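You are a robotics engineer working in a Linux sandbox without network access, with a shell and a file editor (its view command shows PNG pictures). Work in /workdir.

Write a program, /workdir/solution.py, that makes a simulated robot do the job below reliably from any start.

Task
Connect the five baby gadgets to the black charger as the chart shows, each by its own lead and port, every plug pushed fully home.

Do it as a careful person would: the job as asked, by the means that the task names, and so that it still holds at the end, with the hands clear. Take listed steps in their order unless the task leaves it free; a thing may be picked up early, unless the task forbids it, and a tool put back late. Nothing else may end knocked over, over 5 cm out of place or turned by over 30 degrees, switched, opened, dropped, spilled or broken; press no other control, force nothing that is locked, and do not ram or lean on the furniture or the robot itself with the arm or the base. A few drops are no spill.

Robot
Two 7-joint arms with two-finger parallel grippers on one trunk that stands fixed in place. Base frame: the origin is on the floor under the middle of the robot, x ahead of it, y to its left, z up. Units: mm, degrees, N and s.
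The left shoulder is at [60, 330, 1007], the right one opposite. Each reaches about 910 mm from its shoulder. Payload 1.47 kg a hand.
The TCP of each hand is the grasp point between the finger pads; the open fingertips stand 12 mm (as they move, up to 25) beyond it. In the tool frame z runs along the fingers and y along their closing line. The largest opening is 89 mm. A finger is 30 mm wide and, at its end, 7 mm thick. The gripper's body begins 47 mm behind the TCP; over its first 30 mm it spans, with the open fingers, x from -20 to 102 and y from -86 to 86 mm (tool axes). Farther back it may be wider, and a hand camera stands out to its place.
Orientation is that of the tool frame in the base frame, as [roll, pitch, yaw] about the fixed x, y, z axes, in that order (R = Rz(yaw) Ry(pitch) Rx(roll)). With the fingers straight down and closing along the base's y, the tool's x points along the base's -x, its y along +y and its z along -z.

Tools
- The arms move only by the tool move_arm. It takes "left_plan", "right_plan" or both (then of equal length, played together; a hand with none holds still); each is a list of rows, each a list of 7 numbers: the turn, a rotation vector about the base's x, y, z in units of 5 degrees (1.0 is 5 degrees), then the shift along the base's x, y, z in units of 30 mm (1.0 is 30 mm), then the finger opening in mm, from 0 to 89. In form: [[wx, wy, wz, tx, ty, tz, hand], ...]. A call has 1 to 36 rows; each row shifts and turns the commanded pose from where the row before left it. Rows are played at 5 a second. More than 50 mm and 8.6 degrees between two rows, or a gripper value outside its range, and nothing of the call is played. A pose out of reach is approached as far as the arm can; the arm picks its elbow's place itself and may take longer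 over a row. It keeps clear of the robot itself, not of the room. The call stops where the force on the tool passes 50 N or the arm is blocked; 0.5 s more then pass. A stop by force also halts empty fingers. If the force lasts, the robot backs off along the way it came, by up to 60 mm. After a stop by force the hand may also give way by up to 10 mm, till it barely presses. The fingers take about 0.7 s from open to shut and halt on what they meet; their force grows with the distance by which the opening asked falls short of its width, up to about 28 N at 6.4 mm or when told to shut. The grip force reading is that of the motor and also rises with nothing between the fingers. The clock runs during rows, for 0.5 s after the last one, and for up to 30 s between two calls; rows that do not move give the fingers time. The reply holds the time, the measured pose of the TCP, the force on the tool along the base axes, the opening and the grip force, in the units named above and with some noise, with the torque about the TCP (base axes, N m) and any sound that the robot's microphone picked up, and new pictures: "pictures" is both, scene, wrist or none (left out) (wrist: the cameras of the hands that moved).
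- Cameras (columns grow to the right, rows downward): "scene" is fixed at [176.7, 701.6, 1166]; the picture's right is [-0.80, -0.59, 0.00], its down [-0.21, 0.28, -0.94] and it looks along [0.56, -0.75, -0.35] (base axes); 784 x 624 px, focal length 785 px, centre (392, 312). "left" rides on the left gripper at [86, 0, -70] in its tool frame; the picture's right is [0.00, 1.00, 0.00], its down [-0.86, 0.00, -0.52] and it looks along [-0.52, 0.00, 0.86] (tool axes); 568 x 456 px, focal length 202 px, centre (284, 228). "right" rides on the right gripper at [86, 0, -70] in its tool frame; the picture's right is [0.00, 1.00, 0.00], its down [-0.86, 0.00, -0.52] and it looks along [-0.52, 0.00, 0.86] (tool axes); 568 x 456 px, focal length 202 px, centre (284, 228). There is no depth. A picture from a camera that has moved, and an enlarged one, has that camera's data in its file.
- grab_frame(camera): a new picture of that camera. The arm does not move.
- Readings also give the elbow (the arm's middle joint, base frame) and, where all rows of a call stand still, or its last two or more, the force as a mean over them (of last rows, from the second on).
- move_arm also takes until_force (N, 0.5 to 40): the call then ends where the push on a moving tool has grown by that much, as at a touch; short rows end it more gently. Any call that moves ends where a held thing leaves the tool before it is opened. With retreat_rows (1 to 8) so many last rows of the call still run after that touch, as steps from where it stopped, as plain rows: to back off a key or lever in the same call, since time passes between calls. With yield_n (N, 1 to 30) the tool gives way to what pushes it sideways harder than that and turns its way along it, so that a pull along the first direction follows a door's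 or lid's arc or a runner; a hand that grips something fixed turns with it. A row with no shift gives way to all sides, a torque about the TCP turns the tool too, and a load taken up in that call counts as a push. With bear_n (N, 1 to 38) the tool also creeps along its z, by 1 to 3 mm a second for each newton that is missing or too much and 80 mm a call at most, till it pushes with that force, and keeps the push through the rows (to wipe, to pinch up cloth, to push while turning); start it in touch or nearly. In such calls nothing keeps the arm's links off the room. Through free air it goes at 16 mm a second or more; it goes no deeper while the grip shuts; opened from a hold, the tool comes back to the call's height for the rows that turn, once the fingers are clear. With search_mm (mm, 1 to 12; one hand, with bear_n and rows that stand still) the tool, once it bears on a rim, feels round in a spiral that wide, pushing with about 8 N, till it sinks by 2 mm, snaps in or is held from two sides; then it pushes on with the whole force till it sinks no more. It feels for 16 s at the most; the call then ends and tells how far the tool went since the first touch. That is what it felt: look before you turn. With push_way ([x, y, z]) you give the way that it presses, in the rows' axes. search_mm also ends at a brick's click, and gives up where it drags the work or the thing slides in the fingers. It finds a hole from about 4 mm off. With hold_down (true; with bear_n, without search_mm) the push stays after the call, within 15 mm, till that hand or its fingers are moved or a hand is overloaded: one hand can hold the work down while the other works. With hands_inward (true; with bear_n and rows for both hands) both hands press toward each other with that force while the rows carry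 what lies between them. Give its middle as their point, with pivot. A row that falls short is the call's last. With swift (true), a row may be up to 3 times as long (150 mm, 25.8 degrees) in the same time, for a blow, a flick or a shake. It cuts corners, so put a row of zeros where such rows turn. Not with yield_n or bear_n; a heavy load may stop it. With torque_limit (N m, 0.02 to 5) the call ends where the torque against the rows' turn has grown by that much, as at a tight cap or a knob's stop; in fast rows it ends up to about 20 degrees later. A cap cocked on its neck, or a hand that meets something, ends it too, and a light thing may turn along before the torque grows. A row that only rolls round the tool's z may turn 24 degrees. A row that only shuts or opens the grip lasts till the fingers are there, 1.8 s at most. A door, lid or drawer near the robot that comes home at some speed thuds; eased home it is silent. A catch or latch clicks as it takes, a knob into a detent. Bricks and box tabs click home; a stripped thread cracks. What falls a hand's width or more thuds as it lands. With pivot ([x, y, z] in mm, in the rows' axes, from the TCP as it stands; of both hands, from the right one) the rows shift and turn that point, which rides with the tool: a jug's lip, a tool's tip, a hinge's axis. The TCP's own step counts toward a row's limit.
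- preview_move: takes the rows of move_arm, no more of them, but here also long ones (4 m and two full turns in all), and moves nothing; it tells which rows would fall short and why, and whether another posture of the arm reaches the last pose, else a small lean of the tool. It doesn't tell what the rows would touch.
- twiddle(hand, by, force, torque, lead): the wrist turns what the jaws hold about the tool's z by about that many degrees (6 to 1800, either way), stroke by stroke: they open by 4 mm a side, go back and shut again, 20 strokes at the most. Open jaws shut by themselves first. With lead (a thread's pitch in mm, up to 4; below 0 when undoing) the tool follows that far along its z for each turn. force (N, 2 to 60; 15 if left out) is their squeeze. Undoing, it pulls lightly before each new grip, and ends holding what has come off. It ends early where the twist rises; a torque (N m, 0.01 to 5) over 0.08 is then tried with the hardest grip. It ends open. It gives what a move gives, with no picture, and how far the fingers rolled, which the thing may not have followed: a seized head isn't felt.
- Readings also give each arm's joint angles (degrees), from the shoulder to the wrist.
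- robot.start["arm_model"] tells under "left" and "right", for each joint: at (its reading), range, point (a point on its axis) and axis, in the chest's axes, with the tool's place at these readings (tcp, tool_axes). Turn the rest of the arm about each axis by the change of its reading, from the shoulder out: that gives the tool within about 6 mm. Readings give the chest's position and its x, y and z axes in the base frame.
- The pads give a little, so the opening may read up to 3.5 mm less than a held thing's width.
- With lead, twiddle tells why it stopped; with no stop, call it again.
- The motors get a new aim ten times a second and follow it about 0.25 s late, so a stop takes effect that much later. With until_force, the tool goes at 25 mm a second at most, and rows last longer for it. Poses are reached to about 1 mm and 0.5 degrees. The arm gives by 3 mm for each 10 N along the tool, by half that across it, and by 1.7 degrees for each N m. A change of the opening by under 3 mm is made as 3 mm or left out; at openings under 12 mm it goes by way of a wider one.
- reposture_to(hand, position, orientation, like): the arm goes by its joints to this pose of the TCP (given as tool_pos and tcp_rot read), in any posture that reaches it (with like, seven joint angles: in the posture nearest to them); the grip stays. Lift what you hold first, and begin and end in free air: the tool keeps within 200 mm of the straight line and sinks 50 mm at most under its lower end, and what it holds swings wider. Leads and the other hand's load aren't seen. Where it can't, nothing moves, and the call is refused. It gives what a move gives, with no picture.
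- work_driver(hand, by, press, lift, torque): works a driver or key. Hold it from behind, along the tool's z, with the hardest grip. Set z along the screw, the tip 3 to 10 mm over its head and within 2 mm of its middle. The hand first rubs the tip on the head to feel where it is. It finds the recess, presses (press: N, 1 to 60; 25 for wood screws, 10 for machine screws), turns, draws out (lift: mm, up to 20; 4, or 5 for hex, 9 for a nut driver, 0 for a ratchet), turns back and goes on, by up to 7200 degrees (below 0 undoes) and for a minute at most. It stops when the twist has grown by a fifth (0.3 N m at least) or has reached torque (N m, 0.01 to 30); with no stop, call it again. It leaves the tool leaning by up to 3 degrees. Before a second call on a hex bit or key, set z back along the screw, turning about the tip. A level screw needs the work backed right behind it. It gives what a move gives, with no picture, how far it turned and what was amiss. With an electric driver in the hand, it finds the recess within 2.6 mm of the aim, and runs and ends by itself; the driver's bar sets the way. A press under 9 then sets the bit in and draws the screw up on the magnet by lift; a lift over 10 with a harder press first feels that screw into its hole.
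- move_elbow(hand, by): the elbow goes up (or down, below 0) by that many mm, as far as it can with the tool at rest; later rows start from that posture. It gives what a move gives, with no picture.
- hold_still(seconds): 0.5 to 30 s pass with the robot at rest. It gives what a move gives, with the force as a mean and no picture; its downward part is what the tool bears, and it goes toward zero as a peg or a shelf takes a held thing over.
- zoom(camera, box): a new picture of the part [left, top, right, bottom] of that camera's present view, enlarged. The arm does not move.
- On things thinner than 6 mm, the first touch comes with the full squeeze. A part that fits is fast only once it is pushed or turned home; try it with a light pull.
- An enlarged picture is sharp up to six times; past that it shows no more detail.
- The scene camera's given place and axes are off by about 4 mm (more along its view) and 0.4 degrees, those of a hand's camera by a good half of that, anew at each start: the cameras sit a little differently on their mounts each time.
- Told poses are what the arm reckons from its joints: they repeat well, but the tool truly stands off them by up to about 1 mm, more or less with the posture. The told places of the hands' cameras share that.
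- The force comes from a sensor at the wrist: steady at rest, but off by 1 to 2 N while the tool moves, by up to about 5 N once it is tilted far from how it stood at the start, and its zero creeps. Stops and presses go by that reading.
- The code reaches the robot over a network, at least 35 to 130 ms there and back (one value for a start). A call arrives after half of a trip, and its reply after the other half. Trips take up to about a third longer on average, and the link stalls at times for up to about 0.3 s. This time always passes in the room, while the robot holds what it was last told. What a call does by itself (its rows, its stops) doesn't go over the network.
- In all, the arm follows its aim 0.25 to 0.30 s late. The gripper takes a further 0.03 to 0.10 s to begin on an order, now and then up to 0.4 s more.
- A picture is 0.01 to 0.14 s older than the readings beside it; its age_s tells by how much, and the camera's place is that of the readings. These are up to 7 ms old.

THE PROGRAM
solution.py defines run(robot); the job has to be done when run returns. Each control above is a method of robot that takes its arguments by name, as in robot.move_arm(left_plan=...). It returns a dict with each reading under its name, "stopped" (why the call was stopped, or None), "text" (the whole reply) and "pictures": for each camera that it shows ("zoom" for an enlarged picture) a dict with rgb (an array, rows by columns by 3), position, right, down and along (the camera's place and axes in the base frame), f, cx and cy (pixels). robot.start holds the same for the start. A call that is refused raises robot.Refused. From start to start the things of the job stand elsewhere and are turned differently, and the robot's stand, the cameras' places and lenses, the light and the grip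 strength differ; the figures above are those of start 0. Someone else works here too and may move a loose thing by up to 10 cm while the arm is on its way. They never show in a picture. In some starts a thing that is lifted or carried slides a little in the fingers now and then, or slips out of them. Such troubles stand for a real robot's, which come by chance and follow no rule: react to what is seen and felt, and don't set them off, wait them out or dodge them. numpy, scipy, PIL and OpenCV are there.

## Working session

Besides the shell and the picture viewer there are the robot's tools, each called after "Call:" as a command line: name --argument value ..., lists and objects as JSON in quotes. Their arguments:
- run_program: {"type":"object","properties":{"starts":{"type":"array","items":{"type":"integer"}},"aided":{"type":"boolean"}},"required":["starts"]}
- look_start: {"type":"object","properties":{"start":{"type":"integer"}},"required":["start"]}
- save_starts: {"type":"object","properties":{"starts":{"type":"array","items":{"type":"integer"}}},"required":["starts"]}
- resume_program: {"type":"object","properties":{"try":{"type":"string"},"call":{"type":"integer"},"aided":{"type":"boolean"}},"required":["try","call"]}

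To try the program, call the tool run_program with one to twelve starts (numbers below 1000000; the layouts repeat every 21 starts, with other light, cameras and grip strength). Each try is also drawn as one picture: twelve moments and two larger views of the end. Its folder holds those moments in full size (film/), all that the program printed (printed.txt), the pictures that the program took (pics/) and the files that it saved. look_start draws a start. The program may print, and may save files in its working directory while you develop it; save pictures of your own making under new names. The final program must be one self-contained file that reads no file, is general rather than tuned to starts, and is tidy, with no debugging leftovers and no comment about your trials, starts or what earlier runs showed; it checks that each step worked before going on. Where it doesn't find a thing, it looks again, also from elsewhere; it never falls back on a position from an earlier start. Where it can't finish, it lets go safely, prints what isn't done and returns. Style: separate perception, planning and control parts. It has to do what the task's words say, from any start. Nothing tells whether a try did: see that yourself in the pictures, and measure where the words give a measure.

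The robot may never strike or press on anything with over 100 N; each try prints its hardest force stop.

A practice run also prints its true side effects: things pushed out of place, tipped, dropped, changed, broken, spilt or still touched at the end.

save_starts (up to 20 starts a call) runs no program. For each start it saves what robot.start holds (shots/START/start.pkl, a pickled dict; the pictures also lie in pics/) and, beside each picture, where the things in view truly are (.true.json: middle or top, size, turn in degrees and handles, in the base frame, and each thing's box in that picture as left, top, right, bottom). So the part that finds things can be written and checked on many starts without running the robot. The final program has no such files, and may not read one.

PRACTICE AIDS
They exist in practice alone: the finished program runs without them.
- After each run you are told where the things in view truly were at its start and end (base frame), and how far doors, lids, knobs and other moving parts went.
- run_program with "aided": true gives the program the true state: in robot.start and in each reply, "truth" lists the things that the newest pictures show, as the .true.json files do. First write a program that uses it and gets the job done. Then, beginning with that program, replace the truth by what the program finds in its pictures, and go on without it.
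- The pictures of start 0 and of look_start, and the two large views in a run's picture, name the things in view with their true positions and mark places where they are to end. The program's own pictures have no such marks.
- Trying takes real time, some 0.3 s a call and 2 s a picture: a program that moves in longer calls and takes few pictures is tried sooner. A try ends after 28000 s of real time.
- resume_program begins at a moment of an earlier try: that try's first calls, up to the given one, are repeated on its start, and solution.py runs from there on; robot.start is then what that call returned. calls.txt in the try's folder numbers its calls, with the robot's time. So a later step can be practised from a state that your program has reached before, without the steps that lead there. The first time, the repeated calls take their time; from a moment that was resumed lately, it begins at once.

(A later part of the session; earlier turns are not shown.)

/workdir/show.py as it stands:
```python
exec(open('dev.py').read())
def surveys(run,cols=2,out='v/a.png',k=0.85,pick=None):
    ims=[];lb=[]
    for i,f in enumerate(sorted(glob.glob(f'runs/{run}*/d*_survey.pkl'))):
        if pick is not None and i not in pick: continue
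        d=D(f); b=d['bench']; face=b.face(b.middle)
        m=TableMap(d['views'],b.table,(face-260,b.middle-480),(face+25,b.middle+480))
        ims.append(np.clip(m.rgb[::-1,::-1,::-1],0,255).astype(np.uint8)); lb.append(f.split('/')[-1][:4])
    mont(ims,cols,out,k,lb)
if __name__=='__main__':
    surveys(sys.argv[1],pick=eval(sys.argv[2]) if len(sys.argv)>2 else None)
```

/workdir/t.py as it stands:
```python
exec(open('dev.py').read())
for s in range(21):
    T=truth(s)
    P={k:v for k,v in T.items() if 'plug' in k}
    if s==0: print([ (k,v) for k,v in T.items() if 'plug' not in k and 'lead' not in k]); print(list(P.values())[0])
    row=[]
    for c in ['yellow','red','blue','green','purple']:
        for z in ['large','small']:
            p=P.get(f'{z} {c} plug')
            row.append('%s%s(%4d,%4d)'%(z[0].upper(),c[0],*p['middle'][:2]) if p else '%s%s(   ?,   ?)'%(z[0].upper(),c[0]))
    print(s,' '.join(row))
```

```bash
cd /workdir && sed -i "s/p\['middle'\]/p['centre']/; /if s==0/d" t.py && python t.py; grep -v "dump\|  off\|fits\|touch \|reposture" runs/010_start4/log.txt | cut -c1-260 | sed -n 45,100p;  python show.py 010_start4 "range(12)"
```

```text
0 Ly( 679,  71) Sy( 669, 365) Lr( 679, -17) Sr( 631,-308) Lb( 644, -93) Sb( 596, 329) Lg( 575, 207) Sg( 550,-214) Lp( 559, 148) Sp( 566,-296)
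1 Ly( 684,  91) Sy( 648, 383) Lr( 684,  28) Sr( 612,-251) Lb( 646,-142) Sb( 595, 278) Lg( 632, 257) Sg( 592,-165) Lp( 577, 106) Sp( 575,-337)
2 Ly( 627,  39) Sy( 596, 331) Lr( 627, -88) Sr( 623,-383) Lb( 599,-165) Sb( 594, 260) Lg( 571, 122) Sg( 563,-302) Lp( 529,  65) Sp( 554,-378)
3 Ly( 643,  66) Sy( 606, 358) Lr( 635, -13) Sr( 605,-306) Lb( 594,-137) Sb( 634, 286) Lg( 558, 210) Sg( 585,-212) Lp( 532,  26) Sp( 529,-417)
4 Ly( 644,  24) Sy( 626, 317) Lr( 642, -43) Sr( 630,-338) Lb( 596,-238) Sb( 618, 187) Lg( 526, 173) Sg( 552,-250) Lp( 525,  19) Sp( 541,-425)
5 Ly( 645,  31) Sy( 553, 310) Lr( 639, -17) Sr( 581,-304) Lb( 577, -61) Sb( 615, 362) Lg( 597, 265) Sg( 579,-158) Lp( 528, 129) Sp( 509,-314)
6 Ly( 640,  46) Sy( 620, 339) Lr( 627, -65) Sr( 622,-360) Lb( 606,-144) Sb( 574, 280) Lg( 527, 156) Sg( 555,-267) Lp( 582,   6) Sp( 574,-437)
7 Ly( 679,  51) Sy( 652, 343) Lr( 687, -44) Sr( 681,-340) Lb( 660,-149) Sb( 627, 275) Lg( 564, 161) Sg( 613,-260) Lp( 560,  27) Sp( 626,-412)
8 Ly( 624,  11) Sy( 633, 305) Lr( 624, -64) Sr( 609,-359) Lb( 600,-185) Sb( 582, 239) Lg( 619, 136) Sg( 581,-286) Lp( 523, 112) Sp( 525,-331)
9 Ly( 671, 121) Sy( 666, 414) Lr( 682,  -5) Sr( 661,-299) Lb( 631,-108) Sb( 653, 316) Lg( 610, 241) Sg( 621,-183) Lp( 572,  75) Sp( 609,-367)
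10 Ly( 638,  34) Sy( 600, 325) Lr( 640, -65) Sr( 618,-360) Lb( 594,-177) Sb( 620, 247) Lg( 571, 187) Sg( 546,-236) Lp( 583,  29) Sp( 539,-413)
11 Ly( 637, 120) Sy( 615, 413) Lr( 626, -63) Sr( 626,-359) Lb( 608,-229) Sb( 605, 196) Lg( 531, 275) Sg( 579,-145) Lp( 513,  69) Sp( 583,-369)
12 Ly( 625,   7) Sy( 655, 299) Lr( 641, -83) Sr( 596,-375) Lb( 607,-155) Sb( 575, 269) Lg( 564, 154) Sg( 596,-268) Lp( 525,  91) Sp( 556,-352)
13 Ly( 605,  26) Sy( 556, 315) Lr( 637, -78) Sr( 602,-372) Lb( 600,-196) Sb( 611, 229) Lg( 619, 134) Sg( 557,-283) Lp( 516,  89) Sp( 514,-355)
14 Ly( 630, 176) Sy( 603, 469) Lr( 625,  14) Sr( 654,-279) Lb( 589, -71) Sb( 556, 353) Lg( 533, 266) Sg( 589,-154) Lp( 517, 174) Sp( 508,-270)
15 Ly( 632, 135) Sy( 622, 429) Lr( 622,  66) Sr( 609,-229) Lb( 603, -42) Sb( 587, 383) Lg( 515, 305) Sg( 559,-116) Lp( 509, 196) Sp( 554,-245)
16 Ly( 625,  53) Sy( 635, 347) Lr( 628, -95) Sr( 637,-390) Lb( 576,-132) Sb( 564, 292) Lg( 539, 211) Sg( 598,-199) Lp( 519,  36) Sp( 525,-408)
17 Ly( 628, 113) Sy( 599, 405) Lr( 628, -32) Sr( 616,-327) Lb( 585,-110) Sb( 570, 315) Lg( 546, 213) Sg( 590,-207) Lp( 526, 103) Sp( 579,-337)
18 Ly( 646,  81) Sy( 650, 375) Lr( 636, -70) Sr( 566,-357) Lb( 574,-164) Sb( 606, 255) Lg( 576, 162) Sg( 598,-257) Lp( 512,  89) Sp( 518,-355)
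19 Ly( 641,  15) Sy( 548, 294) Lr( 649, -72) Sr( 591,-362) Lb( 601,-222) Sb( 606, 202) Lg( 560, 209) Sg( 565,-215) Lp( 528,  85) Sp( 507,-358)
20 Ly( 622,  12) Sy( 633, 305) Lr( 625, -76) Sr( 635,-372) Lb( 596,-211) Sb( 614, 214) Lg( 566, 129) Sg( 562,-294) Lp( 508,  79) Sp( 547,-363)
[122 167s]   push [ 1.7 -0.4  0.6 -0.7 -2.9  0.8] [-0.5  0.6 -0.2] 14.1 ["left joints allow a turn about the tool's z of: [50.0, -360.0]", 'the left tool went since the first touch: [5.9, -0.1, 1.2]', 'heard: snap', 'stopped in row 10 (left hand): it sank and 
[127 171s] == checkpoint
[132 172s] survey lr[617.0, -226.0, -60.0] lg[527.0, 173.0, 95.0] sg[554.0, -250.0, -87.0] lb[597.0, -235.0, -92.0] sb[619.0, 187.0, 87.0] lp[526.0, 17.0, 93.0] sp[543.0, -425.0, -89.0]
[133 172s] pick small blue plug left 0 Grasp(pose=array([618.1, 175.7, 768.8,  87.4,  15. ,   0. ]), opening=np.float64(26.0), cost=np.float64(0.0), on_table=True)
[140 183s]   short left [617.4 178.1 765.9  86.9  14.8  -0.1] [617.2 178.7 769.   87.1  14.4   0. ] stopped in row 5 (left hand): the force on the tool changed by as much as was asked; the commanded pose now lies on the row's line, as far along as the tool got
[143 185s]   grip 14.1 14.0 before [  4.1   0.2 -27.3  -0.1 -14.7  -0.2] held [  3.8  -0.2 -27.2  -0.9 -14.6   0.1] 0.59 184.8
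[145 190s]   line up [-0.  -0.1  0.1 -0.2  0.2 -0.3] 0.52 socket [-0.   0.1 -0.4] 0.69 14.1 [-0.3 -0.1  0.3]
[146 192s]   @ before push
[147 194s]   push [-7.2 -2.6 -1.7  0.1 -2.9 -0. ] [-1.7 -0.9  0.1] 14.1 ["left joints allow a turn about the tool's z of: [30.0, -360.0]", 'the left tool went since the first touch: [5.0, -1.2, -0.8]', 'stopped in row 10 (left hand): it sank and bears again, o
[152 198s] == checkpoint
[157 200s] survey lr[574.0, 96.0, -30.0] sr[590.0, -62.0, -49.0] lg[527.0, 172.0, 95.0] sg[554.0, -250.0, -87.0] lb[556.0, -55.0, -88.0] lp[525.0, 17.0, 94.0] sp[543.0, -425.0, -89.0]
[159 202s] pick small red plug right 0 Grasp(pose=array([585.7, -50.9, 771.4, -49.5,  15. ,  -8. ]), opening=np.float64(26.835038605760392), cost=np.float64(2.0), on_table=True)
[169 213s]   grip 14.1 14.0 before [  4.9  -0.4 -23.2  -1.9 -15.1   7.6] held [  4.6   0.2 -23.    2.5 -14.2   2.7] 0.76 212.8
[171 216s]   line up [-0.  -0.2 -0.  -0.9  0.5 -2.3] 0.64 socket [-0.  -0.4 -0.1] 0.92 14.1 [-0.1  0.4 -0.5]
[172 218s]   @ before push
[173 225s]   push [ 5.   0.3  3.2  0.  -9.  -1.5] [-1.6 -0.3 -0.1] 14.1 ["right joints allow a turn about the tool's z of: [360.0, -40.0]", 'the right tool went since the first touch: [7.1, -1.2, 3.9]', 'stopped in row 10 (right hand): it sank and bears again,
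[178 229s] == checkpoint
[183 231s] survey lr[563.0, 75.0, 78.0] lg[527.0, 172.0, 96.0] sg[554.0, -251.0, -86.0] lb[554.0, -55.0, -90.0] lp[525.0, 17.0, 93.0] sp[543.0, -425.0, -89.0]
[185 233s] pick large blue plug right 0 Grasp(pose=array([553.8, -45.8, 772. , -89.6,  10. ,   0. ]), opening=np.float64(30.0), cost=np.float64(4.0), on_table=False)
[192 243s]   high False 0.0 [0.  0.4 0.1] Grasp(pose=array([552.9, -51.2, 772. , -89.1,   9.2,  -0.3]), opening=np.float64(30.0), cost=np.float64(4.0), on_table=False)
[194 244s]   grip 18.1 18.0 before [  4.3  -0.5 -28.3   0.2  -9.6   0. ] held [  4.1   0.5 -28.1   3.7  -9.4   5.1] 0.7 244.1
[195 249s]   short right [627.3  64.6 803.5  -4.4   9.7  -4.4] [627.4  56.5 832.5  -5.3  10.4  -4.4] stopped in row 20 (right hand): the force on the tool passed its limit at 50 N (the readings are from after the stop); the commanded pose is now the measured o
[195 249s] PRINT large blue plug: the right hand did not get where it should
[197 252s] == checkpoint
[202 254s] survey lr[557.0, 68.0, 53.0] lg[527.0, 171.0, 95.0] sg[554.0, -251.0, -86.0] lb[598.0, -37.0, -72.0] lp[525.0, 16.0, 94.0] sp[542.0, -426.0, -89.0]
[203 254s] pick small green plug right 0 Grasp(pose=array([ 556.9, -239.4,  771.4,  -86.3,   15. ,   -8. ]), opening=np.float64(26.835038605760392), cost=np.float64(2.0), on_table=True)
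[213 266s]   grip 14.8 14.0 before [  4.8  -0.2 -26.6  -2.1 -15.1   7.2] held [  4.9   0.6 -26.4  -0.2 -14.5   4.7] 0.66 266.4
[215 271s]   line up [-0.1 -0.5 -0.   0.7 -0.4  3.6] 0.59 socket [-0.  -0.4 -0.4] 0.87 14.8 [-0.3  0.5 -0.3]
[216 273s]   @ before push
[217 289s]   push [-4.7 -2.8  9.1  0.3 -1.  -2.5] [-10.3   2.   -2.8] 14.8 ["right joints allow a turn about the tool's z of: [360.0, -50.0]", 'the right tool went since the first touch: [0.3, -4.1, 9.5]', 'stops so far: 1, the hardest at 50 N']
[220 292s]   short right [ 654.1 -237.7  833.9   -2.2   14.2  -10.5] [ 658.7 -240.1  837.4   -2.6   15.2  -10.6] None [-0.7  0.3 -0.5] [ -27.9   37.6   47.5  103.4  -56.6   50.3 -130.5]
[220 292s] PRINT small green plug: the right hand did not get where it should
[222 295s] == checkpoint
[227 296s] survey lr[557.0, 69.0, 52.0] lg[536.0, 108.0, 95.0] sg[674.0, -244.0, -6.0] lb[598.0, -37.0, -73.0] lp[525.0, 16.0, 95.0] sp[543.0, -425.0, -89.0]
[228 296s] pick large green plug left 0 Grasp(pose=array([532.9,  98.3, 770.9,  94.7,  10. ,  -8. ]), opening=np.float64(30.835038605760392), cost=np.float64(2.0), on_table=True)
[235 307s]   short left [533.5 101.6 766.6  94.2   8.3  -5.2] [533.1 101.5 769.5  94.2   8.2  -5.7] stopped in row 5 (left hand): the force on the tool changed by as much as was asked; the commanded pose now lies on the row's line, as far along as the tool got
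[238 309s]   grip 18.5 18.0 before [  5.5   0.2 -26.6  -0.6 -10.    4.3] held [  5.4  -0.  -26.5   0.   -9.3   7. ] 0.7 309.1
[240 314s]   line up [ 0.2  0.3 -0.1 -0.4  0.2 -1.2] 0.67 socket [ 0.  -0.2  0.2] 0.3 18.5 [0.  0.  0.1]
[241 316s]   @ before push
[242 329s]   push [68.3  0.5  0.4 -0.  -0.  -0. ] [-0.8  0.1 -0.1] 18.5 ["left joints allow a turn about the tool's z of: [40.0, -340.0]", 'stops so far: 1, the hardest at 50 N']
[247 332s] == checkpoint
[252 335s] survey lr[565.0, 67.0, 53.0] sg[674.0, -244.0, -12.0] lb[585.0, -40.0, -71.0] lp[526.0, 17.0, 91.0] sp[543.0, -425.0, -90.0]
[253 335s] pick small purple plug right 0 Grasp(pose=array([ 542.6, -414.1,  768.8,  -89.9,   15. ,    0. ]), opening=np.float64(26.0), cost=np.float64(0.0), on_table=True)
[260 345s]   short right [ 540.1 -417.2  766.7  -87.6   15.3    2.5] [ 540.7 -416.6  768.7  -87.5   15.2    2.3] stopped in row 5 (right hand): the force on the tool changed by as much as was asked; the commanded pose now lies on the row's line, as far along a
[263 347s]   grip 14.4 14.0 before [  3.9   0.  -25.6  -0.1 -14.9   0.2] held [  4.    0.3 -25.5   2.5 -15.    0.6] 0.71 347.3
[265 352s]   line up [ 0.2 -0.4  0.  -1.  -0.4 -0.2] 0.65 socket [-0.  -0.1 -0.1] 0.8 14.4 [-0.4  0.2 -0.4]
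[266 354s]   @ before push
[267 359s]   HEARD ['heard: snap']
[267 359s]   push [ 0.3  0.8  1.7  0.4 -3.2  0. ] [-3.4  0.3  1.5] 14.1 ["right joints allow a turn about the tool's z of: [360.0, -30.0]", 'the right tool went since the first touch: [5.0, -0.3, 1.1]', 'heard: snap', 'stops so far: 1, the hardest at 50 N', 's
[272 363s] == checkpoint
[277 365s] survey lr[564.0, 66.0, 54.0] sg[674.0, -243.0, -10.0] lb[585.0, -39.0, -69.0] lp[526.0, 11.0, 88.0]
[279 367s] pick large purple plug left 0 Grasp(pose=array([521.9,   1.5, 770.9,  88.2,  10. ,  -8. ]), opening=np.float64(30.835038605760392), cost=np.float64(2.0), on_table=True)
[289 378s]   grip 18.9 18.0 before [  5.5   0.8 -23.9  -1.2  -9.7   7.8] held [  5.4  -0.4 -23.9   0.2  -9.8   6. ] 0.67 378.5
[291 384s]   line up [ 0.   0.2  0.2  0.3 -0.5  1.4] 0.62 socket [-0.   0.4 -1.7] 0.37 18.9 [0.1 0.1 0. ]
[292 386s]   @ before push
[293 408s]   push [66.9 -2.4  0.6 -0.3 -0.2  1. ] [-4.5  0.6  0. ] 18.9 ["left joints allow a turn about the tool's z of: [30.0, -320.0]", 'the left tool went since the first touch: [0.0, -1.9, 0.9]', 'stops so far: 1, the hardest at 50 N']
```

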